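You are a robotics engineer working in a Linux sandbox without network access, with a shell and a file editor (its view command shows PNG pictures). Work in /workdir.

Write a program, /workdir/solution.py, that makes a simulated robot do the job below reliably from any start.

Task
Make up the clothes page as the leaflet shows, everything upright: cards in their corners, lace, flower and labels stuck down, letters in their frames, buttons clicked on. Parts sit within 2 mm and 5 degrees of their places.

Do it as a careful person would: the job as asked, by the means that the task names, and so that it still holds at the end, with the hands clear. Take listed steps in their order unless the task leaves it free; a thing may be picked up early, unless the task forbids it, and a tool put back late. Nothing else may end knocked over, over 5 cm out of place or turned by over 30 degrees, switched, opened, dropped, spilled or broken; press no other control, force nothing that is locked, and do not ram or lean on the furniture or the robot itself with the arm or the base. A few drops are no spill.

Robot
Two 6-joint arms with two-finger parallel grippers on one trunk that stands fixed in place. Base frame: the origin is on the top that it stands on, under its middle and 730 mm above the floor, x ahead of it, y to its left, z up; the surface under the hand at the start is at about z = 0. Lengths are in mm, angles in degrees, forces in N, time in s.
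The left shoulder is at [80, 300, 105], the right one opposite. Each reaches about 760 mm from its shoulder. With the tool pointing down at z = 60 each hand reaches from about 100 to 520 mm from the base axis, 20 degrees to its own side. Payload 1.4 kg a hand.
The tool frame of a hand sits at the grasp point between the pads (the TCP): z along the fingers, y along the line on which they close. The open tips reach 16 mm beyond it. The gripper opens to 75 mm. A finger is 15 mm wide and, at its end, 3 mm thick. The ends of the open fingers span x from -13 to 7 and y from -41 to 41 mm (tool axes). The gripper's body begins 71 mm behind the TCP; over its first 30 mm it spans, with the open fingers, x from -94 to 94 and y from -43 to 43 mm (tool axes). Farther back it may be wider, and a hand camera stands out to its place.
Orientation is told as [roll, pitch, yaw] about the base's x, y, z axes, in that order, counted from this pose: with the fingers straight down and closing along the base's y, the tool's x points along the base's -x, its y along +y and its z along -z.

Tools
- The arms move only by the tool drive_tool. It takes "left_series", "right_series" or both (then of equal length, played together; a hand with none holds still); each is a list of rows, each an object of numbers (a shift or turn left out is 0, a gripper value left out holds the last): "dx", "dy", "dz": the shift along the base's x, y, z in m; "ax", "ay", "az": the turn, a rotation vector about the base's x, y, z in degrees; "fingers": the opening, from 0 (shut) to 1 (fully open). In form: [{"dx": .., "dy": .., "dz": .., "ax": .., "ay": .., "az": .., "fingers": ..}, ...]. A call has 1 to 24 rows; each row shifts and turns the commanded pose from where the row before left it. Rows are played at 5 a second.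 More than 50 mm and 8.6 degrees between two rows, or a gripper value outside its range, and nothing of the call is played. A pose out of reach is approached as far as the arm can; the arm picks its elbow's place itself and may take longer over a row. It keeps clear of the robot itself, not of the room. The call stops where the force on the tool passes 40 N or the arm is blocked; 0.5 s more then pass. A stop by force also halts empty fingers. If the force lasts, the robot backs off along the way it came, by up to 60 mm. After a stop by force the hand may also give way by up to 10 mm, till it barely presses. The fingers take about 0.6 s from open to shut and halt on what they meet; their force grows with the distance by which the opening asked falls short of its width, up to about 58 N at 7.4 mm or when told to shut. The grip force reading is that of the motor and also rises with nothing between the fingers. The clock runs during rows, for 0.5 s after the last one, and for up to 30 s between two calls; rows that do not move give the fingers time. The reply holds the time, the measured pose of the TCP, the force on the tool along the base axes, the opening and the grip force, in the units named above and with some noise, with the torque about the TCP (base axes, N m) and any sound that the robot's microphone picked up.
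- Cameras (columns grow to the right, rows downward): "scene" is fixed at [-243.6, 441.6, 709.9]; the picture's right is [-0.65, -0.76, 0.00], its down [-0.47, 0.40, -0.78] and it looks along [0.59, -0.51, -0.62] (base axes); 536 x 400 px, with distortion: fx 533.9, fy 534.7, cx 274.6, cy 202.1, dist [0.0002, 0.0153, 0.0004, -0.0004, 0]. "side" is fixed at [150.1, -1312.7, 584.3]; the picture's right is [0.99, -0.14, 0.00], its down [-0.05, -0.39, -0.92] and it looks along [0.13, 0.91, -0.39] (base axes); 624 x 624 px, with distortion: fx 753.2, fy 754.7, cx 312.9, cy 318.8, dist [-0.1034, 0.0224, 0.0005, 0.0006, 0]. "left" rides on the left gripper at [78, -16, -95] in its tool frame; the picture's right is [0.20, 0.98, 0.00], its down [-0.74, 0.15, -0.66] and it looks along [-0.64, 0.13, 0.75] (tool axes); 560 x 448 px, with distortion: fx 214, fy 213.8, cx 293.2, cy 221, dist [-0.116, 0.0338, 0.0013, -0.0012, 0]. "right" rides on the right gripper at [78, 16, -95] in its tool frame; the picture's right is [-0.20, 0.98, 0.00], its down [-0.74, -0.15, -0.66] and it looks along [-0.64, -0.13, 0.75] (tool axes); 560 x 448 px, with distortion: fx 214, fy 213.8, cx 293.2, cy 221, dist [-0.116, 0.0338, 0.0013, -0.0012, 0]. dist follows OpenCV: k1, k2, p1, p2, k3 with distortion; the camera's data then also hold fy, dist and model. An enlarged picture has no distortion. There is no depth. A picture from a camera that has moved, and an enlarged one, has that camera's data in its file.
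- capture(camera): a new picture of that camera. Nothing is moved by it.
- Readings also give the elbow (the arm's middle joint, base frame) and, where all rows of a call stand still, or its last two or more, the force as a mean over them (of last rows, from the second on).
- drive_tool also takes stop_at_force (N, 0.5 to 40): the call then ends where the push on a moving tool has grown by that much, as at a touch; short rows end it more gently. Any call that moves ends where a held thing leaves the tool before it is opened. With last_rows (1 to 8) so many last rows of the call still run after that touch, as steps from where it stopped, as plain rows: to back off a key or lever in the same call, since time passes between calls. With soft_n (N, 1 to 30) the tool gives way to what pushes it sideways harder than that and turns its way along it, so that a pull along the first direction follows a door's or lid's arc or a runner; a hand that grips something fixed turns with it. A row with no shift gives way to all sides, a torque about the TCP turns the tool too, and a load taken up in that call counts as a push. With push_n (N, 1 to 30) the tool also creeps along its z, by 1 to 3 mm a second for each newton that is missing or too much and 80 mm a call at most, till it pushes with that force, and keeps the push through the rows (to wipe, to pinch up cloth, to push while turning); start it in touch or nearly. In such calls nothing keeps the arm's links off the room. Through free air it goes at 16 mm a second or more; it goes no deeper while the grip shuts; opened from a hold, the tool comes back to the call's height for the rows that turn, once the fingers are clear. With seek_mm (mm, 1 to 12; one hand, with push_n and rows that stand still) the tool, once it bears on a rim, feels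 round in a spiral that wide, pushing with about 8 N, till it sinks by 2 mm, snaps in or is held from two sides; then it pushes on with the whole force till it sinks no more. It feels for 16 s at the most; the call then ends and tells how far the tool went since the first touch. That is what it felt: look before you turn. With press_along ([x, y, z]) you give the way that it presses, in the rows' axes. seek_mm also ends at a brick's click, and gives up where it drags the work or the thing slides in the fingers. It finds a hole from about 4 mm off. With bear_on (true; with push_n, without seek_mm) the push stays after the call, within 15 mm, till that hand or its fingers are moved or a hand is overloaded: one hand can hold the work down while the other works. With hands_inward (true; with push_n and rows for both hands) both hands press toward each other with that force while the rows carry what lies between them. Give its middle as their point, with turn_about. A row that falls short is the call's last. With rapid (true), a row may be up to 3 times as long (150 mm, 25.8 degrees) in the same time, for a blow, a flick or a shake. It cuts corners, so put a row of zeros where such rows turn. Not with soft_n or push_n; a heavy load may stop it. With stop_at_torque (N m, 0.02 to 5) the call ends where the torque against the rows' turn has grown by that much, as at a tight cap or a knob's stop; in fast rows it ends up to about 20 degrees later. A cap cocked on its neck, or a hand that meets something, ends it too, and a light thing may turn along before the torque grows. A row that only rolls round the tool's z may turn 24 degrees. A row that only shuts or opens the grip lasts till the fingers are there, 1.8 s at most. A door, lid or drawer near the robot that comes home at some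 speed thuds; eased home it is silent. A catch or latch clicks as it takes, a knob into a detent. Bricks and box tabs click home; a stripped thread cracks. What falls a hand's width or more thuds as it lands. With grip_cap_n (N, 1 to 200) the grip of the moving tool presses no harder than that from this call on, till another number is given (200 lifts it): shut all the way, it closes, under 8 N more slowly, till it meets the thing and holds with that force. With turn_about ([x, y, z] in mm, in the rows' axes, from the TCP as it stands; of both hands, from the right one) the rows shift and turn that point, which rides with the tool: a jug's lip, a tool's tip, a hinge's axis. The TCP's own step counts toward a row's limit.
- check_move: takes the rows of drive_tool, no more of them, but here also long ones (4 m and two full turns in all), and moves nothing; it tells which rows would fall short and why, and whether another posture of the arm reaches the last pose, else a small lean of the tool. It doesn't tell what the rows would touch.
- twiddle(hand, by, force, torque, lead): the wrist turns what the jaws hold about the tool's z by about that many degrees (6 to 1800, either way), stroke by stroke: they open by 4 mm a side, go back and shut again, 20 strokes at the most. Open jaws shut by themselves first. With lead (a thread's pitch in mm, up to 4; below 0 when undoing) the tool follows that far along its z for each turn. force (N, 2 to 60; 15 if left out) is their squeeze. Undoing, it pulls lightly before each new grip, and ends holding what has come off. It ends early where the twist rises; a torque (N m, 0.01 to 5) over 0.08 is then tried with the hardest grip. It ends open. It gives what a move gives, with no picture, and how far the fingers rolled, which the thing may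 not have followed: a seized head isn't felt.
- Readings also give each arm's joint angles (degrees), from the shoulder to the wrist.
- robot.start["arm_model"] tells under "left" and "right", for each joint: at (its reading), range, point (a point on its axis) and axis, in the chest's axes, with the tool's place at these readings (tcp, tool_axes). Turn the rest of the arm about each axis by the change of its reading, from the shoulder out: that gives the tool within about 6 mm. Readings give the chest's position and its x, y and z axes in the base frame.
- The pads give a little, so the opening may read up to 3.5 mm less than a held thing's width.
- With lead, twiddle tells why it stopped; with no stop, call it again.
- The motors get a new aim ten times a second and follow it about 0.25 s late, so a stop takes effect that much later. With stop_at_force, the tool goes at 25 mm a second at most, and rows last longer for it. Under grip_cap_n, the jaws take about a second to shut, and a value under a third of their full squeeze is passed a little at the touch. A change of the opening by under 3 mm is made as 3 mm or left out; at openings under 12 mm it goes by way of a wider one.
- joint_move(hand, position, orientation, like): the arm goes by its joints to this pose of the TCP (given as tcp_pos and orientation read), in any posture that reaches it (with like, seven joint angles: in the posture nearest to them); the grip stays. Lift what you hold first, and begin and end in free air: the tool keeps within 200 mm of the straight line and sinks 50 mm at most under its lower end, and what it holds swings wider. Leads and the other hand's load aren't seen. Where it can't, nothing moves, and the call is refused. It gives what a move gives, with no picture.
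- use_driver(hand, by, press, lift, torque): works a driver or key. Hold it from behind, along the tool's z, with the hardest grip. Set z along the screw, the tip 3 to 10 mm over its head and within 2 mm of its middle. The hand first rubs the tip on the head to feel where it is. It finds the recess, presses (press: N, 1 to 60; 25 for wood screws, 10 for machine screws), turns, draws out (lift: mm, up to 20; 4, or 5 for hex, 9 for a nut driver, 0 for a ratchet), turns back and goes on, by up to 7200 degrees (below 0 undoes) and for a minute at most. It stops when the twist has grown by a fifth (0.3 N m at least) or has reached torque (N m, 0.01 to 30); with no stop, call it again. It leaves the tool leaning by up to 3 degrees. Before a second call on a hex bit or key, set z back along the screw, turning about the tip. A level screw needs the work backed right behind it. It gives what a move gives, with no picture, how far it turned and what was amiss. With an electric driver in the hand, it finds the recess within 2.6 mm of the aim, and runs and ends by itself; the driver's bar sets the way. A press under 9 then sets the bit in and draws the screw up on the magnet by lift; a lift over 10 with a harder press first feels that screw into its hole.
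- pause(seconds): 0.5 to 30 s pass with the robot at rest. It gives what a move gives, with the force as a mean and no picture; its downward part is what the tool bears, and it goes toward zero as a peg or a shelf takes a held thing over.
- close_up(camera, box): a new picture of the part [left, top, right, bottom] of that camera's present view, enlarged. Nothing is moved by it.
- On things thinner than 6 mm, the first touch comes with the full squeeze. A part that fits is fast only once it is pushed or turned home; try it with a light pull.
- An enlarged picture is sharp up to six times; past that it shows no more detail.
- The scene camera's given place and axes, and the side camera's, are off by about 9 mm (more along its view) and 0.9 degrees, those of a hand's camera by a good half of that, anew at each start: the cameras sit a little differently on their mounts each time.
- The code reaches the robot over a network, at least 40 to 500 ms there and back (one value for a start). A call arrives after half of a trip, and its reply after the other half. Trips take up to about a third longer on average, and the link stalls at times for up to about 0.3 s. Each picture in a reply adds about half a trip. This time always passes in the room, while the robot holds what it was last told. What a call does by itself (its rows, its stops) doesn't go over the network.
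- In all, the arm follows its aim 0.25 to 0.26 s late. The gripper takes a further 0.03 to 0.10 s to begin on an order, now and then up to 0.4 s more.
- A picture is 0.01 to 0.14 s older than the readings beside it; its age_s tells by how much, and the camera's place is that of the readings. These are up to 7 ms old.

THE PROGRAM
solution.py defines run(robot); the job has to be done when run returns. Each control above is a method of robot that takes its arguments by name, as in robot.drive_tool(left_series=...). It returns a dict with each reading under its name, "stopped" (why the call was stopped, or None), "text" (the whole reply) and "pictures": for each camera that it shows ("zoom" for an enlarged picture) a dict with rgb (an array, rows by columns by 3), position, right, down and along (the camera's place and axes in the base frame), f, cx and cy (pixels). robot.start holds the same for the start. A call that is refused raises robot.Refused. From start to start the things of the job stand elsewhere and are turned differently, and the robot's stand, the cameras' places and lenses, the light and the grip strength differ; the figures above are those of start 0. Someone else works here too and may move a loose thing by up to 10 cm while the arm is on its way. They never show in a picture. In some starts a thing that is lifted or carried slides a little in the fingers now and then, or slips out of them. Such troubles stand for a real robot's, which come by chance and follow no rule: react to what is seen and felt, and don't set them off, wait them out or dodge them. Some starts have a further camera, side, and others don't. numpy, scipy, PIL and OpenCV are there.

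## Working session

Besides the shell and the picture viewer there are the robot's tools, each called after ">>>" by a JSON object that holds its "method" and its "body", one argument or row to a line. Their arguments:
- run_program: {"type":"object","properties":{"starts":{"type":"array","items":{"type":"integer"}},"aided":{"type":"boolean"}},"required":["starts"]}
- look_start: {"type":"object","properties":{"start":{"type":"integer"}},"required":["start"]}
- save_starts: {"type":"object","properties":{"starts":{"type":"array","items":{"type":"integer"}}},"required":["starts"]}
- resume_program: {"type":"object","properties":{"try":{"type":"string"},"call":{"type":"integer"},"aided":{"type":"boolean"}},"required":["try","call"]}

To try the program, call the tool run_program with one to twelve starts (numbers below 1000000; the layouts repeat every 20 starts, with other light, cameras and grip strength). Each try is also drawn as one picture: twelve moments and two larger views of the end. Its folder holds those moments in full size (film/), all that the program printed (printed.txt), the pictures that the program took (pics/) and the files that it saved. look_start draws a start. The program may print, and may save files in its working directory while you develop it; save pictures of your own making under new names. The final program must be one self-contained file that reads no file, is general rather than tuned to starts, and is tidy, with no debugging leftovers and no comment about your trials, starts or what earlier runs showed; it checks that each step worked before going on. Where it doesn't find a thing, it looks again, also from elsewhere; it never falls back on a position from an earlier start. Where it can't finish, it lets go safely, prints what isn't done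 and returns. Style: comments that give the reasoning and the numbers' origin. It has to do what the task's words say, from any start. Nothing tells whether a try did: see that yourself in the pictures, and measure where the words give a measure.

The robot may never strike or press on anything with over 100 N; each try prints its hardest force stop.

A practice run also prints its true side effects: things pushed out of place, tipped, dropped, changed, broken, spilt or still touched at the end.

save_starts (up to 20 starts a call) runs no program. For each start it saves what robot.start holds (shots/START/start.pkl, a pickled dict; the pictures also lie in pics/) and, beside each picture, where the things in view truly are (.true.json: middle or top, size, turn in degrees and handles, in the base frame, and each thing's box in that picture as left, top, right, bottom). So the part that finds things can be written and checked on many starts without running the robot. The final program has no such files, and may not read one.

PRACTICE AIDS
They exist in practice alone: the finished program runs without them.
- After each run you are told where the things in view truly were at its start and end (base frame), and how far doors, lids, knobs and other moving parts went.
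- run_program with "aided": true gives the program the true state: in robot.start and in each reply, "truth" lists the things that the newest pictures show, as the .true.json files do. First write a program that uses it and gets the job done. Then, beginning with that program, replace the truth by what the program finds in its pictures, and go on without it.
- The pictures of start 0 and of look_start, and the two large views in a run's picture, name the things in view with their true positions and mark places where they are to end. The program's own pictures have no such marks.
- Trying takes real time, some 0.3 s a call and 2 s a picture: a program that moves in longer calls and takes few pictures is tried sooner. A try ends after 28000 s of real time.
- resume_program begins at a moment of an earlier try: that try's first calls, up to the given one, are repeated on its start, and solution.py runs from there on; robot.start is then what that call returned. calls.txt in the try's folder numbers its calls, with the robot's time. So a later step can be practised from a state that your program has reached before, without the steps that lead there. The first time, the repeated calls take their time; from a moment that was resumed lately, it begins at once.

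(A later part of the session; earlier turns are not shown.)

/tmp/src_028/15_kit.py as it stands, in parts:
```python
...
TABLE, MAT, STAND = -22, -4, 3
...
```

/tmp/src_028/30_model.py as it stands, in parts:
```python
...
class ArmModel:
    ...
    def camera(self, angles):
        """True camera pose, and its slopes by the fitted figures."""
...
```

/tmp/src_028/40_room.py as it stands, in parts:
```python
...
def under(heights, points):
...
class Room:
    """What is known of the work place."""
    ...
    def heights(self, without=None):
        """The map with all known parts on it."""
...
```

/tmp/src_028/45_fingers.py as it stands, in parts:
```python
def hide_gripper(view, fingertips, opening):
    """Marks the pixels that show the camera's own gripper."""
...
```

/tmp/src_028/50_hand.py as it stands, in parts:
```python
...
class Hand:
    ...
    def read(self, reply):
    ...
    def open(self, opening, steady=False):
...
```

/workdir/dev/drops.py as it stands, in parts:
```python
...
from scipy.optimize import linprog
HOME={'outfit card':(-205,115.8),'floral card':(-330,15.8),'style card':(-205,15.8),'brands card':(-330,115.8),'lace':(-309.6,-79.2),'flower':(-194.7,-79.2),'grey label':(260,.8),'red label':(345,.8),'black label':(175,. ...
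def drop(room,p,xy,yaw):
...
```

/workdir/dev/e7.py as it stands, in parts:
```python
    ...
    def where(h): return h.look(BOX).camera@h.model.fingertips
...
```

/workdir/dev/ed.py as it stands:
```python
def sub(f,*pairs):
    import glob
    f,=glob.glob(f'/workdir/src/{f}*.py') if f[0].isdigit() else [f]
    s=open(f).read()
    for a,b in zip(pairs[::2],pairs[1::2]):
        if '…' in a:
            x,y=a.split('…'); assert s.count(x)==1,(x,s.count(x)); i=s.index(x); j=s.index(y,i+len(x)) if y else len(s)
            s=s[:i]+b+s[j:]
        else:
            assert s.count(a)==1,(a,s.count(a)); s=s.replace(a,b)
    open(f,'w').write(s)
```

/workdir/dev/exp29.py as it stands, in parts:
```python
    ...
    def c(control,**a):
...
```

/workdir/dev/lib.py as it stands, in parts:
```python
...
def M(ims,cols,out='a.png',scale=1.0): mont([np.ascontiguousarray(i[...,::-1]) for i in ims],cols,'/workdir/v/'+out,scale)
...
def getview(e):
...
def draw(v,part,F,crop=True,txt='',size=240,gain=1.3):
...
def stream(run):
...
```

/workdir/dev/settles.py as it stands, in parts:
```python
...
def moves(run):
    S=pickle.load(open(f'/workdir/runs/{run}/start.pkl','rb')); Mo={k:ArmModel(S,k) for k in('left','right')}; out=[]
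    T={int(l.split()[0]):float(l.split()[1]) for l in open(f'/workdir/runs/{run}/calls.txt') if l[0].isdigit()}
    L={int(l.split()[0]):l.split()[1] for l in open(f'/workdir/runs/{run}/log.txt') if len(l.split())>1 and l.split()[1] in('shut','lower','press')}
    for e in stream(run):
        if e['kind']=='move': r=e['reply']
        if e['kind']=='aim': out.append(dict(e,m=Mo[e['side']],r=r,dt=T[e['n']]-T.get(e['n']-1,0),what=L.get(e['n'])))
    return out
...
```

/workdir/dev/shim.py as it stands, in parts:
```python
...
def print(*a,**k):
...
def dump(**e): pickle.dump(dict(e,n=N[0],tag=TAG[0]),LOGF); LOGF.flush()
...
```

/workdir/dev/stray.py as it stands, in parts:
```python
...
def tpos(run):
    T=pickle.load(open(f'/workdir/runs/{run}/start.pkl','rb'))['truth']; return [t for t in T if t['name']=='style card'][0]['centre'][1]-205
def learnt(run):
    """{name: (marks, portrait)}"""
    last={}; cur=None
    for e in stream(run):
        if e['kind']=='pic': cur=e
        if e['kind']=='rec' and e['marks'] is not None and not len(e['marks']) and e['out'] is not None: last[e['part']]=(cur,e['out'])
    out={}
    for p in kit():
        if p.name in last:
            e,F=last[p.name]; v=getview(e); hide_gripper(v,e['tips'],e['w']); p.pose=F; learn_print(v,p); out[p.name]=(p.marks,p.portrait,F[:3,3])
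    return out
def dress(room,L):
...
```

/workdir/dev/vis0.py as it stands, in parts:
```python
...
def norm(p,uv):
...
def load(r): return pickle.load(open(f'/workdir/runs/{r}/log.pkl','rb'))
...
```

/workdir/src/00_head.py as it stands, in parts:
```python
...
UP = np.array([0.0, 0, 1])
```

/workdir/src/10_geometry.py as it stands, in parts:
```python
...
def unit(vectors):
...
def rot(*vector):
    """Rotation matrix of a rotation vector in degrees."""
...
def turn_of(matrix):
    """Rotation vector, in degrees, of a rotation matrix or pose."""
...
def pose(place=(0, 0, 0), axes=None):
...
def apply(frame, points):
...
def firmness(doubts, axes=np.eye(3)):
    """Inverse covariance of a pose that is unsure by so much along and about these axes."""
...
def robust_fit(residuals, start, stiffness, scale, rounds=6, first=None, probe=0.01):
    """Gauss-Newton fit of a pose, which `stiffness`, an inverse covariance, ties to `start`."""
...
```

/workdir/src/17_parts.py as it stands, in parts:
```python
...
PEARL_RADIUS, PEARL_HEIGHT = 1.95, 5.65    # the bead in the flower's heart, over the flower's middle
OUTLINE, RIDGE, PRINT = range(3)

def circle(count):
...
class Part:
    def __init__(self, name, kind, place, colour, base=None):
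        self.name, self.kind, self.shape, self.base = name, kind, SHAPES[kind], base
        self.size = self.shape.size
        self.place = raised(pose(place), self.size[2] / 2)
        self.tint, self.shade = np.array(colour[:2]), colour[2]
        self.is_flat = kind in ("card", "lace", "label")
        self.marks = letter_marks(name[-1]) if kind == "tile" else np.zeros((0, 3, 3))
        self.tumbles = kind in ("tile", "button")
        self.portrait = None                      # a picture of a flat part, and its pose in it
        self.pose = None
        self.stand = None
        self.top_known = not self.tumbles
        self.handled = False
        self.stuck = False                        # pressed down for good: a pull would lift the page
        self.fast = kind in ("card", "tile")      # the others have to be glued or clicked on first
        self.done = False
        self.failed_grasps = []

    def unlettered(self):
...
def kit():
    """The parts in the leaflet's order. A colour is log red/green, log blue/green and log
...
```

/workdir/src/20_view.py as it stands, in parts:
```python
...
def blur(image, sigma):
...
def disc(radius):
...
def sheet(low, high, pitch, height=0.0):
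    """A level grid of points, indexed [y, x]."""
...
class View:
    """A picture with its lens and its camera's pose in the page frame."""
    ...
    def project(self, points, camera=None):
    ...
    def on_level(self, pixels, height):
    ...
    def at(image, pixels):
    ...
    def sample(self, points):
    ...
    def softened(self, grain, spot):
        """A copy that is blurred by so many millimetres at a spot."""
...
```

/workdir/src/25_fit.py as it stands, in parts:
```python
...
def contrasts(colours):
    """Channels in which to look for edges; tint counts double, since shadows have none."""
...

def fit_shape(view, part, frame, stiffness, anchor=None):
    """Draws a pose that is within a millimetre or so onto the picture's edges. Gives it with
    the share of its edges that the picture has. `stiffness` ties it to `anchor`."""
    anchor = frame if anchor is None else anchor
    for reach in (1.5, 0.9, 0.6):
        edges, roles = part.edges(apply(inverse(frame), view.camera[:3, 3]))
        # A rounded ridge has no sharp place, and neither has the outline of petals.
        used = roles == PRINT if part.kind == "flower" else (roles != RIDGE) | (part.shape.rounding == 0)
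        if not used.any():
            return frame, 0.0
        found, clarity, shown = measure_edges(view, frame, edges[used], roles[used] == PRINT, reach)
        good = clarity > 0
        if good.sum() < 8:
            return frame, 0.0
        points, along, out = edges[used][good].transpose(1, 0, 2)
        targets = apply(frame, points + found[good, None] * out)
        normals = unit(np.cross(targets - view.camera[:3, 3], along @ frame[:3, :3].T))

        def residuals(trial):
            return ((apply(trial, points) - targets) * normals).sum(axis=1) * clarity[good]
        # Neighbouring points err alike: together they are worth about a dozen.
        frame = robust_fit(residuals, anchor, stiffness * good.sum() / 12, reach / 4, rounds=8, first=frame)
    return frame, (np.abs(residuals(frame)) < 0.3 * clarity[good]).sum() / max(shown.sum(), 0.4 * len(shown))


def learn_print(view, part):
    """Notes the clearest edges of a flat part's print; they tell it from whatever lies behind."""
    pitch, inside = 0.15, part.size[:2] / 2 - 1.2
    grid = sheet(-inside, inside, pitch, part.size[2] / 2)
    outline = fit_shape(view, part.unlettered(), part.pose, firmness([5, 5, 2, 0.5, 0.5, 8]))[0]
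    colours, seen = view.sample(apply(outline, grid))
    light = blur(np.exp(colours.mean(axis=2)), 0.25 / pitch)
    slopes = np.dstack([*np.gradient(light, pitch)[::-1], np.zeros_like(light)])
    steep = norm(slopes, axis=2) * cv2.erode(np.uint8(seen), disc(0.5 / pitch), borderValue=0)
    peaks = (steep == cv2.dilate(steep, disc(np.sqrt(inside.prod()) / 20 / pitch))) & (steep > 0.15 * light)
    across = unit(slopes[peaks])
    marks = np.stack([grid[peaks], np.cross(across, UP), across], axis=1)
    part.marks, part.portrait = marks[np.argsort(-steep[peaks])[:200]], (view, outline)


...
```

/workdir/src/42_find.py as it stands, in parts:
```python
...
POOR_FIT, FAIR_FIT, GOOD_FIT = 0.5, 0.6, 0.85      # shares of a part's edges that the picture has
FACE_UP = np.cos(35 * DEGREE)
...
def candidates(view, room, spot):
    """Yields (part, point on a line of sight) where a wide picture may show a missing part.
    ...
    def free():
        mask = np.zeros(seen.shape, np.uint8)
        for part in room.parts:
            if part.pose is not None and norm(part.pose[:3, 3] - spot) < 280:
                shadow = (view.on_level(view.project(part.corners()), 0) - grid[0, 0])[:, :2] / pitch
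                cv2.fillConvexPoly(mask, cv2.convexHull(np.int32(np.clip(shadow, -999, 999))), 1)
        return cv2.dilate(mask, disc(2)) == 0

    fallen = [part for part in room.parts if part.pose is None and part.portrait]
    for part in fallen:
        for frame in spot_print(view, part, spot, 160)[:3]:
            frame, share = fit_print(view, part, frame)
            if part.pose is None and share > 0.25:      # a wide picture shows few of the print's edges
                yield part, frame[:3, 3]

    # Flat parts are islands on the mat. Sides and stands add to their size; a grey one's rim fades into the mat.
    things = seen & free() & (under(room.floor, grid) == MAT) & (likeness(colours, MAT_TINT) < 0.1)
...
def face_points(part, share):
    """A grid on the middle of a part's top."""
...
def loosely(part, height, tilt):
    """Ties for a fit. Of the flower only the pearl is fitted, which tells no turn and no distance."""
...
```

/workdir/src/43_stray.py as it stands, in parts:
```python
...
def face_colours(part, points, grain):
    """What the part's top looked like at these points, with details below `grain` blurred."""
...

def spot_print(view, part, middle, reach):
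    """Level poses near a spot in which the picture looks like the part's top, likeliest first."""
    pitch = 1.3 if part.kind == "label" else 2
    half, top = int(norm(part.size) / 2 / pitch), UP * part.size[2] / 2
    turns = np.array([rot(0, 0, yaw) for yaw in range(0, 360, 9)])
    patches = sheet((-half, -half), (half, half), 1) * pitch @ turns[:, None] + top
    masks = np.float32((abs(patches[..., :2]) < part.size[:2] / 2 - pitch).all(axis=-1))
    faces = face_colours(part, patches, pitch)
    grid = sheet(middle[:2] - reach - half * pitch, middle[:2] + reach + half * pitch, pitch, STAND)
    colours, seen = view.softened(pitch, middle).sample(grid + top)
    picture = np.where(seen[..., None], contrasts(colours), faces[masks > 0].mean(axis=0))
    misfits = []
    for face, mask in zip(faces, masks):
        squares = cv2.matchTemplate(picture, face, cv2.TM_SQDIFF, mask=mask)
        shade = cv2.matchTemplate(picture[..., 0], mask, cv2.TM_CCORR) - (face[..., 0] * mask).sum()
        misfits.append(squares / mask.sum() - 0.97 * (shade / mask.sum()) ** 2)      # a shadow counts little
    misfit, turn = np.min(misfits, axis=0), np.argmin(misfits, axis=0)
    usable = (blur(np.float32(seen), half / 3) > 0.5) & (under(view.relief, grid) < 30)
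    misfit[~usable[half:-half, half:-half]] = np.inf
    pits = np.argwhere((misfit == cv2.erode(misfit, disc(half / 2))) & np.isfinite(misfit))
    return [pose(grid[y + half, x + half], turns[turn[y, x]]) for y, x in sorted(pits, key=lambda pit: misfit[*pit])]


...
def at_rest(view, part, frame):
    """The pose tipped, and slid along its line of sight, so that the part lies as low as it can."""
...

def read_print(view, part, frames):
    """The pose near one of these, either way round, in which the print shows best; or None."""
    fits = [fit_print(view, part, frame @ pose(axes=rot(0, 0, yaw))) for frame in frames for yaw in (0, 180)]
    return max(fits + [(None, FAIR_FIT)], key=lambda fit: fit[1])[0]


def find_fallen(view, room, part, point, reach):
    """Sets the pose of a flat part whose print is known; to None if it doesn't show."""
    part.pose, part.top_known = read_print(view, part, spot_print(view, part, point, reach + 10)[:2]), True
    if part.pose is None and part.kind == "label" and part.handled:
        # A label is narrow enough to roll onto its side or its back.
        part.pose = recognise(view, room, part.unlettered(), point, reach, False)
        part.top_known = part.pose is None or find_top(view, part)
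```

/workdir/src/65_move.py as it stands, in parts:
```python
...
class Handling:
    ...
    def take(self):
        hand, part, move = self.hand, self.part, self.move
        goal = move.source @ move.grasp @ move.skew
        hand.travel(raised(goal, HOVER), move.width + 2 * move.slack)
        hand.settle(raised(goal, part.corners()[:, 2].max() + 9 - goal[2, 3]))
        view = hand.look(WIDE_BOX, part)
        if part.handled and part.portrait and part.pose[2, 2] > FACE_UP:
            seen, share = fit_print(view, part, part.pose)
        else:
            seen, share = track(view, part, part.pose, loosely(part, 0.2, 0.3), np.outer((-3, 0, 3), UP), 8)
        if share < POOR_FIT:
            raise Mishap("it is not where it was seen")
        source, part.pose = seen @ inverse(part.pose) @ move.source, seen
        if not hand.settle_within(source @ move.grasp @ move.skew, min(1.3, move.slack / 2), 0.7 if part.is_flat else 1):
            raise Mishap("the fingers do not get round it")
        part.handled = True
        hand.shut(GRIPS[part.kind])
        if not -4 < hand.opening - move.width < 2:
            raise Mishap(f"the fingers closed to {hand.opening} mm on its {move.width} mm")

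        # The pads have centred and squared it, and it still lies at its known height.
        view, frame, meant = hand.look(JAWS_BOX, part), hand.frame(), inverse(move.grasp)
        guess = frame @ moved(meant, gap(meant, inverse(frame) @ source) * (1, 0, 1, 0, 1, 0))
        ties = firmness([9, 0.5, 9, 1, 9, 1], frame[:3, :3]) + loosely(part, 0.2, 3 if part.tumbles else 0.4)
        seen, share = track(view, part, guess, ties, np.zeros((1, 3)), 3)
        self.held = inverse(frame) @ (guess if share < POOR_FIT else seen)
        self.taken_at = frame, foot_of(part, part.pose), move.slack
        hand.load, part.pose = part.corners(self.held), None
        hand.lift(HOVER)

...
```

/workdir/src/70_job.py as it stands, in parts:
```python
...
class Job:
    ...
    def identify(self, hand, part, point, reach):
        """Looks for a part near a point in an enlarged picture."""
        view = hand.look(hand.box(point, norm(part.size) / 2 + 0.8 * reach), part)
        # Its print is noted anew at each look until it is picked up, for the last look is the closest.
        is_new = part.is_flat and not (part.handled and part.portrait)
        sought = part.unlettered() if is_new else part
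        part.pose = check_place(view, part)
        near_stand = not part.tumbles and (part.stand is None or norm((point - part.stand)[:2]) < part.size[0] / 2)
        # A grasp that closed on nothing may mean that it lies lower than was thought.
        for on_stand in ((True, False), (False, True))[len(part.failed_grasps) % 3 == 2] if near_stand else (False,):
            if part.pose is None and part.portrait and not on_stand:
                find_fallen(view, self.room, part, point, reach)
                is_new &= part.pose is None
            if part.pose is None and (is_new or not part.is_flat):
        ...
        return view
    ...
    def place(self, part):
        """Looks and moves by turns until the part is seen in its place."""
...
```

View /workdir/v/a.png

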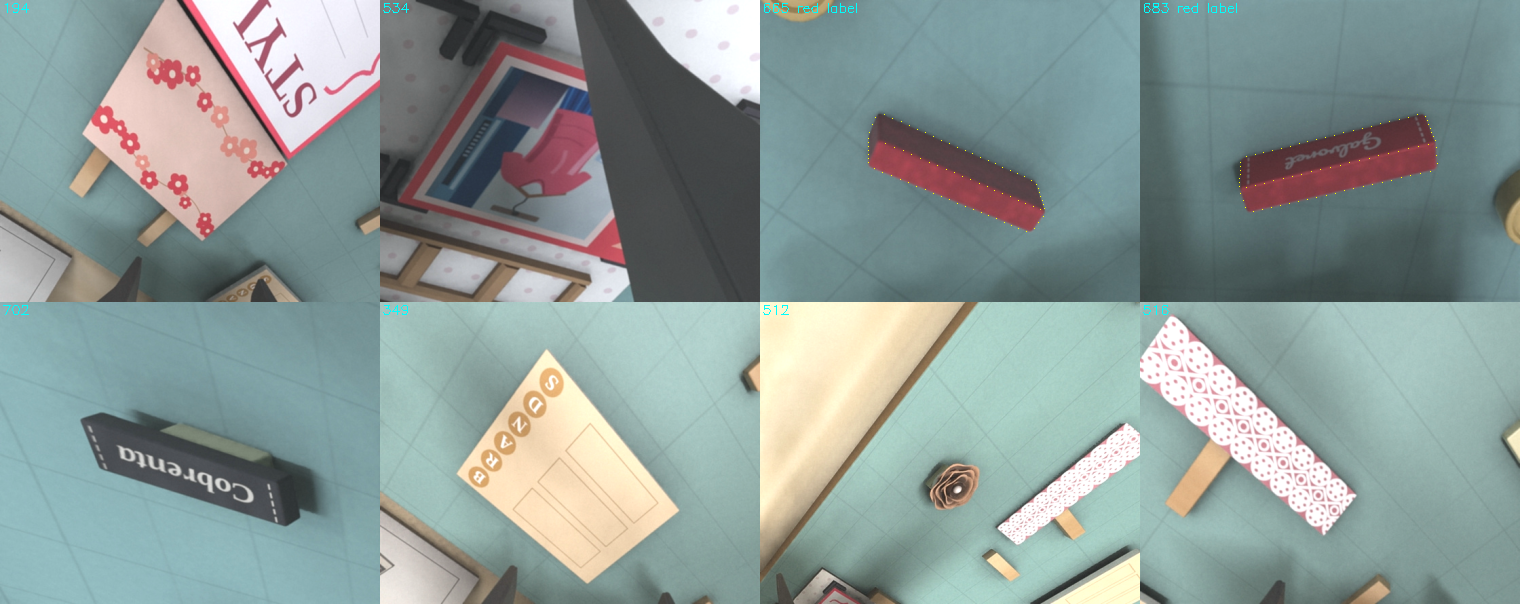

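```bash
cd /workdir && cat > dev/bench.py <<'E'
exec(open('/workdir/dev/stray.py').read())
from multiprocessing import Pool
TN={'outfit card':'outfit card','floral card':'floral card','style card':'style card','brands card':'brands card','lace':'lace trim','flower':'peach flower'}
P6=lambda G: None if G is None else np.round(np.r_[G[:3,3],turn_of(G)],1)
def cases(run):
    """pictures between a drop and the next shut: (pic event, name, true position, yaw, size)"""
    import re
    Y=tpos(run); spans=[]; cur=None
    for l in open(f'/workdir/runs/{run}/log.txt'):
        m=re.match(r'\s*(\d+) ## (.*): (dropped|stopped.*left the tool)',l)
        if m: cur=[m[2],int(m[1]),9999]; spans.append(cur)
        elif cur and re.match(r'\s*\d+ +(shut|FAILED|PLACED)',l): cur[2]=int(l.split()[0]); cur=None
    for e in stream(run):
        if e['kind']!='pic': continue
        for name,a,b in spans:
            if a<e['n']<=b and e['truth']:
                T=[dict(t,p=np.array([Y-t['centre'][1],t['centre'][0]-336.5,t['centre'][2]-22.])) for t in e['truth'] if t['name']==TN.get(name,'clothing label')]
                if name not in TN:
                    k=[p.name for p in kit()].index(name); K=kit()
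                    homes=[K[j].place[:3,3] if j<k else np.array([(260,345,175)[j-6],1,6]) for j in (6,7,8) if j!=k]+[F[:3,3] for j,F in enumerate(e['poses'][:9]) if j>5 and j!=k and F is not None]
                    T=[t for t in T if min(norm(t['p']-h) for h in homes)>5]
                if len(T)==1: yield e,name,T[0],a
E
cat > /tmp/t4.py <<'E'
exec(open('/workdir/dev/bench.py').read())
ims=[]
for s in (101,102,107,100,104):
    run=f'029_start{s}'; k=0
    for e,name,t,a in cases(run):
        if name=='flower':
            v=getview(e); hide_gripper(v,e['tips'],e['w']); c=v.project(t['p']); r=v.focal[0]/norm(t['p']-v.camera[:3,3])
            if v.sample(t['p'][None]+np.c_[12*circle(6),np.zeros(6)])[1].all() and r>1.0:
                z=200/60/r; ims.append((s,-r,cv2.putText(cv2.warpAffine(np.clip(v.rgb*1.3,0,255).astype(np.uint8),np.array([[z,0,100-z*c[0]],[0,z,100-z*c[1]]]),(200,200),flags=cv2.INTER_CUBIC),f'{s} {e["n"]}',(2,12),0,.45,(0,255,255),1)))
                if k==0: print(s,{a:b for a,b in t.items() if a!='name'})
                k+=1
M([i for s in (101,102,107,100,104) for _,_,i in sorted([x for x in ims if x[0]==s],key=lambda x:x[1])[:3]],6)
E
python /tmp/t4.py
```

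```text
101 {'centre': [350.0, -21.0, 35.0], 'size': [27.0, 27.0, 16.0], 'yaw': -90.0, 'tilt': 0, 'foot_top_z': [27.0, 43.0], 'p': array([-49. ,  13.5,  13. ])}
107 {'centre': [278.0, 83.0, 26.0], 'size': [27.0, 27.0, 16.0], 'yaw': 128.0, 'tilt': 180, 'foot_top_z': [18.0, 34.0], 'p': array([-153. ,  -58.5,    4. ])}
100 {'centre': [277.0, 108.0, 26.0], 'size': [27.0, 27.0, 16.0], 'yaw': -90.0, 'tilt': 0, 'foot_top_z': [18.0, 34.0], 'p': array([-178. ,  -59.5,    4. ])}
104 {'centre': [315.0, 55.0, 26.0], 'size': [27.0, 27.0, 16.0], 'yaw': -90.0, 'tilt': 0, 'foot_top_z': [18.0, 34.0], 'p': array([-125. ,  -21.5,    4. ])}
```

View /workdir/v/a.png

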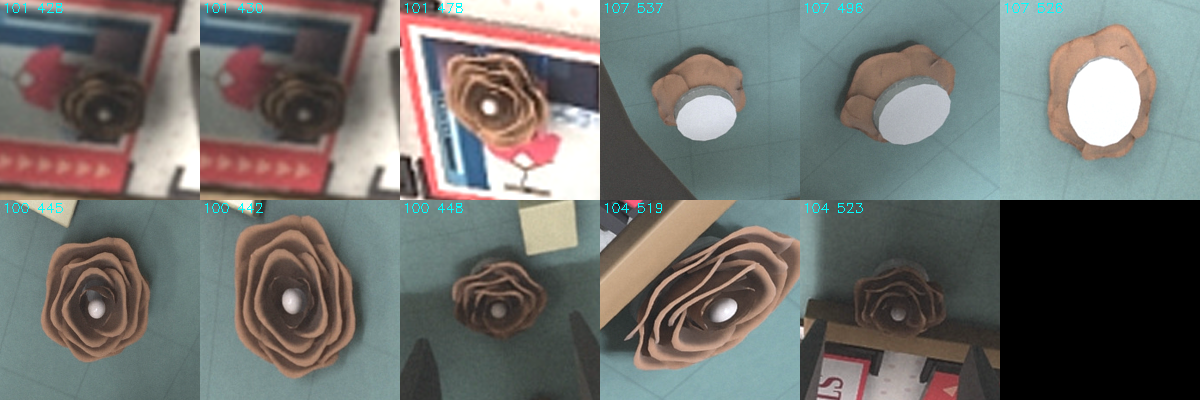

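```bash
cd /workdir && python - <<'E'
exec(open('/workdir/dev/ed.py').read())
sub('43','def fit_print(…def at_rest(','''def align_print(view, part, frame, grain, ties):
    """Draws a pose that is off by about `grain` onto the print. Gives it with the correlation
    between picture and print, which is near 1 for the right pose and near 0 for a wrong one."""
    half = part.size[:2] / 2 - grain
    points = sheet(-half, half, 1.3 * grain, part.size[2] / 2)
    soft = view.softened(grain, frame[:3, 3])
    seen = np.float32(soft.sample(apply(frame, points))[1] & on_face(part, points, grain / 3))
    if seen.mean() < 0.4:
        return frame, 0.0

    def pattern(colours):
        """What is left of a face without its broad shadows, whatever its contrast."""
        detail = colours - blur(colours * seen[..., None], 3) / (blur(seen, 3)[..., None] + 1e-6)
        return unit((detail * seen[..., None]).ravel())
    pixel = norm(frame[:3, 3] - view.camera[:3, 3]) / view.focal[0]
    face = pattern(face_colours(part, points, np.hypot(grain, 0.7 * pixel)))

    def residuals(trial):
        return pattern(contrasts(soft.sample(apply(trial, points))[0])) - face
    frame = robust_fit(residuals, frame, ties, 0.04, rounds=8, probe=grain / 3)
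    return frame, 1 - norm(residuals(frame)) ** 2 / 2


def fit_print(view, part, frame):
    """align_print() from coarse to fine, for a pose that is some millimetres and degrees off."""
    finest = 0.7 if part.kind == "card" else 0.45
    for grain in finest * np.array([4, 2, 1]):
        frame, match = align_print(view, part, frame, grain, firmness([5, 5, 5, 10, 10, 8]))
    if part.kind == "lace":
        frame, match = max((align_print(view, part, frame @ pose((step * LACE_REPEAT, 0, 0)), finest, firmness([1] * 6))
                            for step in range(-2, 3)), key=lambda fit: fit[1])
    borne, borne_match = align_print(view, part, at_rest(view, part, frame), finest, firmness([5, 5, 0.05, 0.1, 0.1, 8]))
    return (borne, borne_match) if borne_match > match - 0.03 else (frame, match)


''','''def spot_print(''','''def on_face(part, points, margin):
    return norm(points[..., :2] / (part.size[:2] / 2 - margin), 2 if part.shape.is_round else np.inf, axis=-1) < 1


def spot_print(''','np.float32((abs(patches[..., :2]) < part.size[:2] / 2 - pitch).all(axis=-1))','np.float32(on_face(part, patches, pitch))')
sub('17','OUTLINE, RIDGE','LACE_REPEAT = 74 / 8\nOUTLINE, RIDGE')
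E
grep -n -A4 "^def unit" src/10_geometry.py; cat > dev/bench1.py <<'E'
exec(open('/workdir/dev/bench.py').read())
def gather(run):
    f=f'/tmp/b_{run}.pkl'
    if not os.path.exists(f):
        out=[]; cnt=collections.Counter(); room=[e for e in stream(run) if e['kind']=='room'][0]
        for e,name,t,a in cases(run):
            v=getview(e); hide_gripper(v,e['tips'],e['w']); p=[p for p in kit() if p.name==name][0]
            F=pose(t['p'],rot(0,0,t['yaw']+90)); d=norm(t['p']-v.camera[:3,3])
            if v.sample(apply(F,face_points(p,.9)))[1].mean()<.8 or unit(v.camera[:3,3]-t['p'])[2]<.64: continue
            kind='wide' if v.distortion.any() else 'take' if abs(v.focal[0]-363)<15 and v.camera[2,3]<150 else 'zoom'; cnt[a,kind]+=1
            if cnt[a,kind]<=3: out.append((e,name,t,kind))
        pickle.dump((out,room),open(f,'wb'))
    return pickle.load(open(f,'rb'))
def each(run):
    C,R=gather(run); L=learnt(run); P=kit(); room=Room(P); room.fixed,room.clutter=np.float32(R['fixed']),np.float32(R['clutter']); dress(room,L)
    for e,name,t,kind in C:
        v=getview(e); hide_gripper(v,e['tips'],e['w']); v.n=e['n']
        for q,F in zip(P,e['poses']): q.pose=F
        p=[p for p in P if p.name==name][0]; p.pose=None; v.relief=room.heights(p); yield v,room,p,t,kind
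def f(run):
    o=[]; rng=np.random.default_rng(0)
    for v,room,p,t,kind in each(run):
        if p.kind=='flower' or kind not in sys.argv[1]: continue
        t0=time.time(); m=0
        if kind=='wide':
            c=[x for q,x in candidates(v,room,t['p']+np.r_[rng.normal(0,40,2),0]) if q is p]
            ok=any(norm(v.on_level(v.project(x),t['p'][2])[0]-t['p'])<14 for x in c); err=len(c)
        else:
            find_fallen(v,room,p,t['p']+np.r_[rng.uniform(-8,8,2),0],14); F=p.pose; err=None; ok=False
            if F is not None:
                if F[2,2]>FACE_UP: m=fit_print(v,p,F)[1]
                err=np.round(np.r_[F[:3,3]-t['p'],np.degrees(np.arccos(min(1,F[2,2])))-t['tilt'],(np.degrees(np.arctan2(F[1,0],F[0,0]))-t['yaw']+90)%360-180 if t['tilt']<40 else 0],1); ok=(abs(err)<(4,4,2.5,5,3)).all()
        o.append((run[-3:],v.n,p.name,kind,t['tilt'],bool(ok),err,round(float(m),2),time.time()-t0,v.dots+v.bars))
    return o
RUNS=[os.path.basename(d) for d in sorted(glob.glob('/workdir/runs/029_*')+glob.glob('/workdir/runs/024_*'))]+['028_start95','028_start97']
if __name__=='__main__':
    with Pool(8) as P: R=sum(P.map(f,RUNS,1),[])
    for k in sys.argv[1].split(','):
        r=[x for x in R if x[3]==k]; print(k,sum(x[5] for x in r),'/',len(r),'time',np.mean([x[8] for x in r]).round(1),'match',np.percentile([x[7] for x in r if x[5] and x[4]<40],(0,5,50)), 'cands',np.mean([x[6] for x in r]) if k=='wide' else '')
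        for x in [x for x in r if not x[5]][:24]: print('  ',*x[:3],x[4],x[6],x[7],'g',x[9])
E
timeout 570 python dev/bench1.py zoom,take
```

```text
7:def unit(vectors):
8-    return vectors / np.maximum(norm(vectors, axis=-1, keepdims=True), 1e-9)
9-
10-
11-def rot(*vector):Traceback (most recent call last):
  File "<stdin>", line 42, in <module>
  File "<string>", line 10, in sub
AssertionError: ('OUTLINE, RIDGE', 2)
multiprocessing.pool.RemoteTraceback: 
"""
Traceback (most recent call last):
  File "/workdir/dev/bench1.py", line 29, in f
    find_fallen(v,room,p,t['p']+np.r_[rng.uniform(-8,8,2),0],14); F=p.pose; err=None; ok=False
    ~~~~~~~~~~~^^^^^^^^^^^^^^^^^^^^^^^^^^^^^^^^^^^^^^^^^^^^^^^^^
  File "/workdir/src/43_stray.py", line 93, in find_fallen
    part.pose, part.top_known = read_print(view, part, spot_print(view, part, point, reach + 10)[:2]), True
                                ~~~~~~~~~~^^^^^^^^^^^^^^^^^^^^^^^^^^^^^^^^^^^^^^^^^^^^^^^^^^^^^^^^^^^
  File "/workdir/src/43_stray.py", line 87, in read_print
    fits = [fit_print(view, part, frame @ pose(axes=rot(0, 0, yaw))) for frame in frames for yaw in (0, 180)]
            ~~~~~~~~~^^^^^^^^^^^^^^^^^^^^^^^^^^^^^^^^^^^^^^^^^^^^^^^
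  File "/workdir/src/43_stray.py", line 69, in fit_print
    frame, match = max((align_print(view, part, frame @ pose((step * LACE_REPEAT, 0, 0)), finest, firmness([1] * 6))
                   ~~~^^^^^^^^^^^^^^^^^^^^^^^^^^^^^^^^^^^^^^^^^^^^^^^^^^^^^^^^^^^^^^^^^^^^^^^^^^^^^^^^^^^^^^^^^^^^^^
  File "/workdir/src/43_stray.py", line 69, in <genexpr>
    frame, match = max((align_print(view, part, frame @ pose((step * LACE_REPEAT, 0, 0)), finest, firmness([1] * 6))
                                                                     ^^^^^^^^^^^
NameError: name 'LACE_REPEAT' is not defined
"""

The above exception was the direct cause of the following exception:

Traceback (most recent call last):
  File "/workdir/dev/bench1.py", line 37, in <module>
    with Pool(8) as P: R=sum(P.map(f,RUNS,1),[])
                             ~~~~~^^^^^^^^^^
NameError: name 'LACE_REPEAT' is not defined
```

```bash
cd /workdir && python - <<'E'
exec(open('/workdir/dev/ed.py').read())
sub('17','OUTLINE, RIDGE, PRINT =','LACE_REPEAT = 74 / 8\nOUTLINE, RIDGE, PRINT =')
sub('43','''    return max(fits + [(None, FAIR_FIT)], key=lambda fit: fit[1])[0]''','''    # The lace looks the same both ways round, and a fall doesn't turn it that far.
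    frame, match = max(fits, key=lambda fit: fit[1] + 0.05 * fit[0][0, 0], default=(None, 0))
    return frame if match > FAIR_FIT else None''')
E
timeout 570 python dev/bench1.py zoom,take 2>&1 | tail -50
```

```text
zoom 148 / 191 time 2.6 match [0.33 0.81 0.95] cands 
   t60 265 brands card 8 None 0.0 g 12
   t60 269 brands card 8 None 0.0 g 55
   t60 333 lace 21 [ -3.2  -0.2  -0.4   0.1 179.9] 0.87 g 22
   t60 418 grey label 0 [-0.5  1.   0.3 35.2 -1.2] 0.0 g 11
   t60 421 grey label 0 None 0.0 g 80
   t60 426 grey label 0 [-0.7 -1.2  0.5  5.4 -0.5] 0.94 g 8
   t60 586 black label 9 [-1.8  2.8 -5.6 22.8  2.1] 0.77 g 17
   t63 331 brands card 0 None 0.0 g 12
   t63 333 brands card 0 None 0.0 g 105
   t64 361 grey label 20 [10.2 -5.  14.4  1.6 -3.3] 0.45 g 93
   t64 453 black label 0 [-0.8  1.9 -0.2 40.2  0.7] 0.0 g 9
   t65 275 brands card 8 None 0.0 g 46
   t66 243 brands card 0 None 0.0 g 20
   t66 247 brands card 0 None 0.0 g 82
   t67 419 red label 38 [ -0.7  -1.2  -3.  -37.7   0.6] 0.8 g 0
   t67 422 red label 38 [-0.1 -0.1  0.6  7.2  1. ] 0.0 g 68
   100 628 black label 17 [ 12.1  14.7 -23.4  -8.6  -8.8] 0.6 g 9
   100 634 black label 17 [ 10.1   5.  -19.8  -0.9  -3.6] 0.62 g 86
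   101 534 grey label 0 [  7.3   7.7 -14.9  19.8  -8.5] 0.53 g 16
   102 261 style card 8 None 0.0 g 0
   102 262 style card 8 None 0.0 g 144
   102 469 grey label 26 None 0.0 g 15
   102 476 grey label 26 None 0.0 g 18
   102 529 red label 25 [ 2.6  3.9 -6.5 -1.9 -1.7] 0.99 g 14
take 7 / 7 time 2.8 match [0.96 0.96 0.98] cands 
```

```bash
cd /workdir && cat > dev/bview.py <<'E'
__name__='x'
exec(open('/workdir/dev/bench1.py').read())
want=collections.defaultdict(list)
for a in sys.argv[1:]:
    s,n=a.split(':'); want[[r for r in RUNS if r.endswith('start'+s)][0]]+=map(int,n.split(','))
ims=[]
for run,ns in want.items():
    for v,room,p,t,kind in each(run):
        if v.n in ns:
            S=spot_print(v,p,t['p'],24); print(run[-3:],v.n,p.name,t['p'],t['yaw']+90,t['tilt'])
            R=[fit_print(v,p,F) for F in S[:2]+[pose(t['p'],rot(0,0,t['yaw']+90))]]
            for F,(G,m) in zip(S[:2]+[None],R): print('     ',None if F is None else P6(F)[[0,1,5]],'->',P6(G),round(m,2))
            ims.append(draw(v,p.unlettered(),R[-1][0],txt=f'{run[-3:]} {v.n}',size=300,gain=1.1))
M(ims,5)
E
python dev/bview.py 60:265,418,586 63:331 64:453 100:628 101:534 102:261,469,529
```

```text
t60 265 brands card [-137.    31.5    4. ] -10.0 8
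      [-135.    29.5  171. ] -> [-115.1   29.3    7.3    4.3   -5.7  179.1] 0.03
      None -> [-129.4   39.6  -20.3   30.7  -26.4  -10.2] 0.41
t60 418 grey label [123.  -26.5   8. ] -1.0 0
      [121.1 -25.8   0. ] -> [122.5 -25.5   8.1  34.3  -2.7  -1.4] 0.88
      [ 99.  -37.5  90. ] -> [ 95.1 -35.5  -2.9 -14.9 -50.9  86. ] 0.03
      None -> [122.4 -27.2   7.7   0.5  -2.2  -2. ] 0.94
t60 586 black label [ 91.  -22.5   6. ] -3.0 9
      [ 90.4 -21.8   0. ] -> [ 89.3 -19.7   0.7  31.7  -3.2  -0.1] 0.77
      [  82.6   -8.8 -162. ] -> [  81.5   -9.2    4.5   -3.8   20.7 -154. ] -0.06
      None -> [ 89.3 -19.7   0.5  31.8  -2.9  -0.1] 0.77
t63 331 brands card [-161.    19.5   15. ] -3.0 0
      [-157.    19.5    0. ] -> [-153.5   25.    -3.3    4.8    6.8   -2.6] 0.23
      None -> [-160.7   19.2   14.    -1.    -0.7   -2.8] 0.96
t64 453 black label [ 26.  -75.5   8. ] 5.0 0
      [ 24.1 -74.8   9. ] -> [ 25.1 -73.5   7.3  39.1   4.5   4.9] 0.8
      [ 37.1 -87.8   0. ] -> [ 40.1 -89.   -3.3  17.2  -5.9  -6.2] -0.06
      None -> [ 25.1 -73.6   7.3  38.5   3.4   4.9] 0.8
100 628 black label [124.  -12.5   5. ] 0.0 17
      [122.1 -13.1 171. ] -> [136.9   4.1 -23.  -11.5  -0.8 163.7] 0.2
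      [115.6  10.3  90. ] -> [125.2  15.6  -1.    0.1   0.2  73.4] -0.02
      None -> [135.    0.8 -16.4   5.4   6.5  -8.3] 0.83
101 534 grey label [107.   -2.5   8. ] 0.0 0
      [109.   -0.5   0. ] -> [114.3   5.3  -7.1   9.5 -17.5  -6.6] 0.74
      [ 84.3 -21.3 -54. ] -> [ 84.2 -21.3   7.4  13.6 -11.7 -45.3] 0.06
      None -> [113.5   4.4  -5.4   7.8 -15.3  -6. ] 0.79
102 261 style card [-164.     7.5    4. ] 0.0 8
      [-186.    -4.5 -135. ] -> [-182.2   -9.9   -1.5    0.2   -0.1 -124.8] 0.1
      None -> [-163.8    7.7    3.6   -0.1    7.9   -0. ] 0.98
102 469 grey label [114.    0.5   7. ] 0.0 26
      [113.4   3.8 162. ] -> [122.7  15.5 -18.4  -4.7  -3.  159.9] 0.22
      [ 90.  -23.5 -81. ] -> [ 89.1 -23.1   6.    8.3 -11.2 -75.3] 0.05
      None -> [119.3   6.3  -4.3   0.9  22.5  -2.3] 0.92
102 529 red label [115.   -1.5   7. ] 0.0 25
      [114.4   0.5 -27. ] -> [117.4   2.1   0.9  -1.   23.3  -1.3] 0.99
      [104.   21.3 -81. ] -> [119.2  48.1 -28.5  31.5  29.6 -67.1] 0.31
      None -> [115.5  -0.5   4.8  -1.4  24.5  -0.2] 1.0
```

View /workdir/v/a.png

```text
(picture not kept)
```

```bash
cd /workdir && python - <<'E'
exec(open('/workdir/dev/ed.py').read())
sub('43','def face_colours(…def at_rest(','''def face_grid(part):
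    """Points on a part's top, close enough for its print; their pitch; and which are on the part."""
    pitch = 0.9 if part.kind == "card" else 0.55
    half = part.size[:2] / 2 - pitch
    grid = sheet(-half, half, pitch, PEARL_HEIGHT if part.kind == "flower" else part.size[2] / 2)
    return grid, pitch, (norm(grid[..., :2], axis=2) < 0.9 * half[0]) | (not part.shape.is_round)


def smoothed(image, mask, sigma):
    """A blur that takes nothing from outside the mask."""
    mask = np.float32(mask)
    return blur(image * mask[..., None], sigma) / (blur(mask, sigma)[..., None] + 1e-6)


def learn_face(view, part, frame):
    grid, pitch, _ = face_grid(part)
    part.face = contrasts(view.softened(pitch / 2, frame[:3, 3]).sample(apply(frame, grid))[0])


def spot_print(view, part, middle, reach):
    """Level poses near a spot in which the picture looks like the part's top, likeliest first."""
    points, fine, on_part = face_grid(part)
    pitch, top = 2.4 * fine, UP * points[0, 0, 2]
    half = int(norm(part.size) / 2 / pitch)
    turns = np.array([rot(0, 0, yaw) for yaw in range(0, 360, 8)])
    patches = (sheet((-half, -half), (half, half), 1) * pitch @ turns[:, None] - points[0, 0])[..., :2] / fine
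    faces = View.at(smoothed(part.face, on_part, 2.4), patches)
    masks = np.float32(View.at(cv2.erode(np.uint8(on_part), disc(3), borderValue=0), patches))
    grid = sheet(middle[:2] - reach - half * pitch, middle[:2] + reach + half * pitch, pitch, STAND + part.size[2] / 2)
    colours, seen = view.softened(pitch, middle).sample(grid + top)
    picture = np.where(seen[..., None], contrasts(colours), part.face[on_part].mean(axis=0))
    misfits = []
    for face, mask in zip(faces, masks):
        squares = cv2.matchTemplate(picture, face, cv2.TM_SQDIFF, mask=mask) / mask.sum()
        light, shown = (cv2.matchTemplate(np.float32(layer), mask / mask.sum(), cv2.TM_CCORR) for layer in (picture[..., 0], seen))
        shade = light - np.average(face[..., 0], weights=mask)
        misfits.append(np.where(shown > 0.6, (squares - 0.97 * shade ** 2) * (4 - 3 * shown), np.inf))
    misfit, turn = np.min(misfits, axis=0), np.argmin(misfits, axis=0)
    grid = grid[half:-half, half:-half]
    pits = np.argwhere((misfit == cv2.erode(misfit, disc(5))) & np.isfinite(misfit) & (under(view.relief, grid) < 30))
    return [pose(grid[y, x], turns[turn[y, x]]) for y, x in sorted(pits, key=lambda pit: misfit[tuple(pit)])]


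def align_print(view, part, frame, grain, ties, rounds=8):
    """Draws a pose that is off by about `grain` cells of the face onto the print. Gives it with
    the correlation between picture and print: near 1 for the right pose, near 0 for a wrong one."""
    points, pitch, on_part = face_grid(part)
    seen = view.sample(apply(frame, points))[1] & on_part
    if seen.sum() < 0.4 * on_part.sum():
        return frame, 0.0

    def pattern(face):
        """What is left of a face without its broad shadows, whatever its contrast."""
        return unit((smoothed(face, seen, grain) - smoothed(face, seen, 4 * grain))[seen].ravel())
    wanted = pattern(part.face)

    def residuals(trial):
        return pattern(contrasts(view.sample(apply(trial, points))[0])) - wanted
    frame = robust_fit(residuals, frame, ties, 0.05, rounds, probe=0.2)
    return frame, 1 - norm(residuals(frame)) ** 2 / 2


def fit_print(view, part, frame):
    """align_print() from coarse to fine, for a pose that is some millimetres and degrees off."""
    soft = view.softened(face_grid(part)[1] / 2, frame[:3, 3])
    for grain in (4, 2, 1):
        frame, match = align_print(soft, part, frame, grain, firmness([5, 5, 4 / grain, 6 / grain, 6 / grain, 8]))
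    if match < 0.25:
        return frame, match
    # The lace's pattern repeats, so its fit may be a repeat or two off.
    repeats = [frame @ pose((step * LACE_REPEAT, 0, 0)) for step in range(-2, 3) if part.kind == "lace" or not step]
    frame, match = max((align_print(soft, part, frame, 1, firmness([5, 5, 4, 6, 6, 8])) for frame in repeats), key=lambda fit: fit[1])
    borne, borne_match = align_print(soft, part, at_rest(view, part, frame), 1, firmness([5, 5, 0.05, 0.1, 0.1, 8]))
    return (borne, borne_match) if borne_match > match - 0.03 else (frame, match)


''')
sub('25','part.marks, part.portrait = marks[np.argsort(-steep[peaks])[:200]], (view, outline)','part.marks = marks[np.argsort(-steep[peaks])[:200]]\n    learn_face(view, part, outline)')
sub('17','self.portrait = None                      # a picture of a flat part, and its pose in it','self.face = None                          # a picture of its top')
sub('42','part.pose is None and part.portrait]','part.pose is None and part.face is not None]')
sub('70','not (part.handled and part.portrait)','(part.face is None or not part.handled)','and part.portrait and','and part.face is not None and')
sub('65','part.handled and part.portrait and','part.handled and part.face is not None and')
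E
sed -i 's/portrait/face/g' dev/stray.py
timeout 570 python dev/bench1.py zoom,take 2>&1 | tail -50
```

```text
zoom 165 / 191 time 3.0 match [0.64 0.87 0.97] cands 
   t60 269 brands card 8 [-0.4  1.5 -5.7  5.4 -2.7] 0.71 g 55
   t60 418 grey label 0 [-0.5 -1.2  0.5  5.4 -0.5] 0.98 g 11
   t60 426 grey label 0 [-0.7 -1.2  0.5  5.4 -0.7] 0.98 g 8
   t60 586 black label 9 [-1.4  1.1 -5.2 -3.8  1.3] 0.96 g 17
   t62 229 style card 6 None 0.0 g 77
   t64 242 brands card 7 None 0.0 g 54
   t65 411 grey label 90 [ -8.1   6.5 -42.9 -35.    0. ] 0.0 g 0
   t65 413 grey label 90 [ -6.    5.8 -37.8 -30.9   0. ] 0.0 g 0
   t65 461 grey label 90 [  0.2  -4.1  -4.  -89.4   0. ] 0.71 g 0
   t66 247 brands card 0 None 0.0 g 82
   t67 419 red label 38 [ -1.   -1.4  -3.  -37.9   0.6] 0.82 g 0
   t67 422 red label 38 [ -1.3  -3.2   2.7 -10.    6.6] 0.94 g 68
   102 469 grey label 26 None 0.0 g 15
   102 476 grey label 26 None 0.0 g 18
   102 479 grey label 26 [-0.7  0.4 -2.8 -2.8 -0.8] 0.99 g 11
   102 529 red label 25 [ 0.9  1.5 -3.  -0.8 -0.8] 1.0 g 14
   102 532 red label 25 [13.7 -0.4  7.   7.5 -5.3] 0.69 g 84
   103 265 brands card 8 [ 4.   0.7 -6.1  5.6 -1.3] 0.62 g 31
   105 466 grey label 0 [ 0.3  0.1 -4.   2.   0.1] 0.99 g 0
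   105 467 grey label 0 [ 0.3 -0.1 -3.9  2.   0.2] 0.99 g 0
   105 469 grey label 0 [ 0.6 -0.  -4.2  1.9  0.2] 0.99 g 0
   105 603 red label 90 [  0.1 -11.7   4.4 -52.1   0. ] 0.0 g 0
   105 604 red label 90 [  0.3 -13.8   7.5 -53.4   0. ] 0.0 g 0
   105 608 red label 90 [ -1.2   0.   -0.8 -56.3   0. ] 0.94 g 0
take 7 / 7 time 3.7 match [0.97 0.98 0.99] cands 
```

```bash
cd /workdir && python - <<'E'
exec(open('/workdir/dev/ed.py').read())
sub('43','''    borne, borne_match =…def at_rest''','''    # Edges tell tilt and distance better; what lies under the part better still, if it is known.
    frame, share = fit_shape(view, part, frame, loosely(part, 5, 10))
    borne, borne_share = fit_shape(view, part, at_rest(view, part, frame), loosely(part, 0.1, 0.3))
    frame = borne if borne_share > share - 0.05 else frame
    outline = fit_shape(view, part.unlettered(), frame, firmness([0.1] * 6))[1]
    return frame, align_print(soft, part, frame, 1, firmness([0.1] * 6))[1] * min(outline / FAIR_FIT, 1)


''','def read_print(…def find_fallen','''def read_print(view, part, frames):
    """The pose near one of these, either way round, in which the print shows best; or None."""
    def trials():
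        for frame in frames:
            for trial in (at_rest(view, part, frame), frame):
                yield trial
                yield fit_shape(view, part.unlettered(), trial, loosely(part, 5, 10), reaches=(5, 3.5, 2, 1))[0]

    best, most = None, FAIR_FIT
    for trial in trials():
        # The lace looks the same both ways round, so the way in which it was carried comes first.
        for yaw in (0, 180) if trial[0, 0] > 0 else (180, 0):
            frame, match = fit_print(view, part, trial @ pose(axes=rot(0, 0, yaw)))
            if match > most + 0.1 * (frame[0, 0] < 0):
                best, most = frame, match
            if most > 0.9:
                return best
    return best


''')
sub('25','stiffness, anchor=None):','stiffness, anchor=None, reaches=(1.5, 0.9, 0.6)):','for reach in (1.5, 0.9, 0.6):','for reach in reaches:')
E
timeout 570 python dev/bench1.py zoom,take 2>&1 | tail -50
```

```text
zoom 176 / 191 time 4.1 match [0.   0.77 0.97] cands 
   t60 269 brands card 8 None 0.0 g 55
   t64 242 brands card 7 None 0.0 g 54
   t65 461 grey label 90 [  0.1  -3.2  -0.4 -54.4   0. ] 0.0 g 0
   t66 247 brands card 0 None 0.0 g 82
   t67 419 red label 38 [ -1.1  -1.7  -3.  -38.    0.6] 0.82 g 0
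   101 537 grey label 0 [ 0.1 -0.5 -0.1  5.1 -0.2] 0.86 g 88
   102 262 style card 8 [-1.8  2.2 -2.7  1.4  0.7] 0.93 g 144
   102 469 grey label 26 None 0.0 g 15
   102 476 grey label 26 None 0.0 g 18
   105 467 grey label 0 [-0.2 -0.7 -2.5  0.7  0.6] 0.99 g 0
   105 469 grey label 0 [ 0.  -0.7 -2.8  0.7  0.5] 0.99 g 0
   105 603 red label 90 [  4.6  -6.6  -5.3 -55.7   0. ] 0.95 g 0
   105 604 red label 90 [  2.5 -10.5   1.5 -52.3   0. ] 0.0 g 0
   105 608 red label 90 [ -2.4   4.1  -8.5 -59.8   0. ] 0.94 g 0
   106 328 brands card 0 None 0.0 g 35
take 7 / 7 time 2.8 match [0.97 0.98 1.  ] cands 
```

```bash
cd /workdir && python dev/bview.py 60:269 64:242 65:461 66:247 67:419 102:469 105:603,604,608 106:328 | cut -c1-100
```

```text
t60 269 brands card [-137.    31.5    4. ] -10.0 8
      [-132.9   33.4   -8. ] -> [-133.6   29.9    4.2    0.8   -8.1   -9.9] 0.09
      None -> [-133.6   29.9    4.2    0.8   -8.1   -9.9] 0.1
t64 242 brands card [-282.    92.5    3. ] -5.0 7
      [-286.6   90.1  176. ] -> [-283.4   92.8    3.3    3.4   -4.3  174.7] 0.08
      None -> [-284.    92.5    2.4    0.3    6.1   -5.2] 0.53
t65 461 grey label [205.  -15.5   3. ] 8.0 90
      [204.8 -22.3   8. ] -> [200.6 -19.3  -1.3  15.9   3.4   7.8] 0.22
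      [181.    2.7   0. ] -> [181.1  11.2  -2.5  42.9  -2.4  -0.5] 0.4
      None -> [205.1 -19.    3.   41.2   2.9   7.4] 0.7
t66 247 brands card [-77.    0.5   8. ] -1.0 0
      [-77.2   2.4  -8. ] -> [-74.1  -0.3   7.5  -0.    0.   -1.3] 0.02
      None -> [-74.3  -0.3   7.5  -0.1   0.   -1.4] 0.11
t67 419 red label [320.   -9.5   2. ] -11.0 38
      [321.1 -12.4 168. ] -> [320.6 -10.5   2.8 -14.9  -0.2 166.9] 0.15
      None -> [318.9 -11.4  -0.1   1.7   2.7  -9.7] 0.79
102 469 grey label [114.    0.5   7. ] 0.0 26
      [112.4   1.6 160. ] -> [115.5   2.4   3.6  19.2  -3.  165.5] 0.22
      [ 90.  -23.5 -80. ] -> [ 94.1 -12.3 -16.8  -6.   12.4 -65.2] 0.08
      None -> [115.9   2.7   3.6   3.4  12.4 -18.9] 0.12
105 603 red label [208.   20.5   3. ] -2.0 90
      [207.8   9.7   0. ] -> [209.7  10.8   3.6 -36.1  12.   11.2] 0.95
      None -> [211.2  13.2  -1.  -33.3  12.3  11. ] 0.95
105 604 red label [208.   20.5   3. ] -2.0 90
      [207.8   8.4 176. ] -> [209.8  11.   -1.    0.6  -2.1 179. ] 0.55
      None -> [206.5  19.2   9.5 -21.1   2.7 -15.5] -0.1
105 608 red label [208.   20.5   3. ] -2.0 90
      [209.1  17.6 176. ] -> [206.1  23.8  -5.8  -1.8 -46.  172.1] 0.74
      None -> [205.7  24.5  -5.2 -30.   -1.8  -3.8] 0.94
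106 328 brands card [-208.   108.5    6. ] 0.0 0
      [-210.4  108.3 -176. ] -> [-208.5  111.4    5.6   -8.6  -21.7 -177.1] 0.04
      None -> [-207.8  107.8    5.5   -0.     0.1    0. ] 0.54
```

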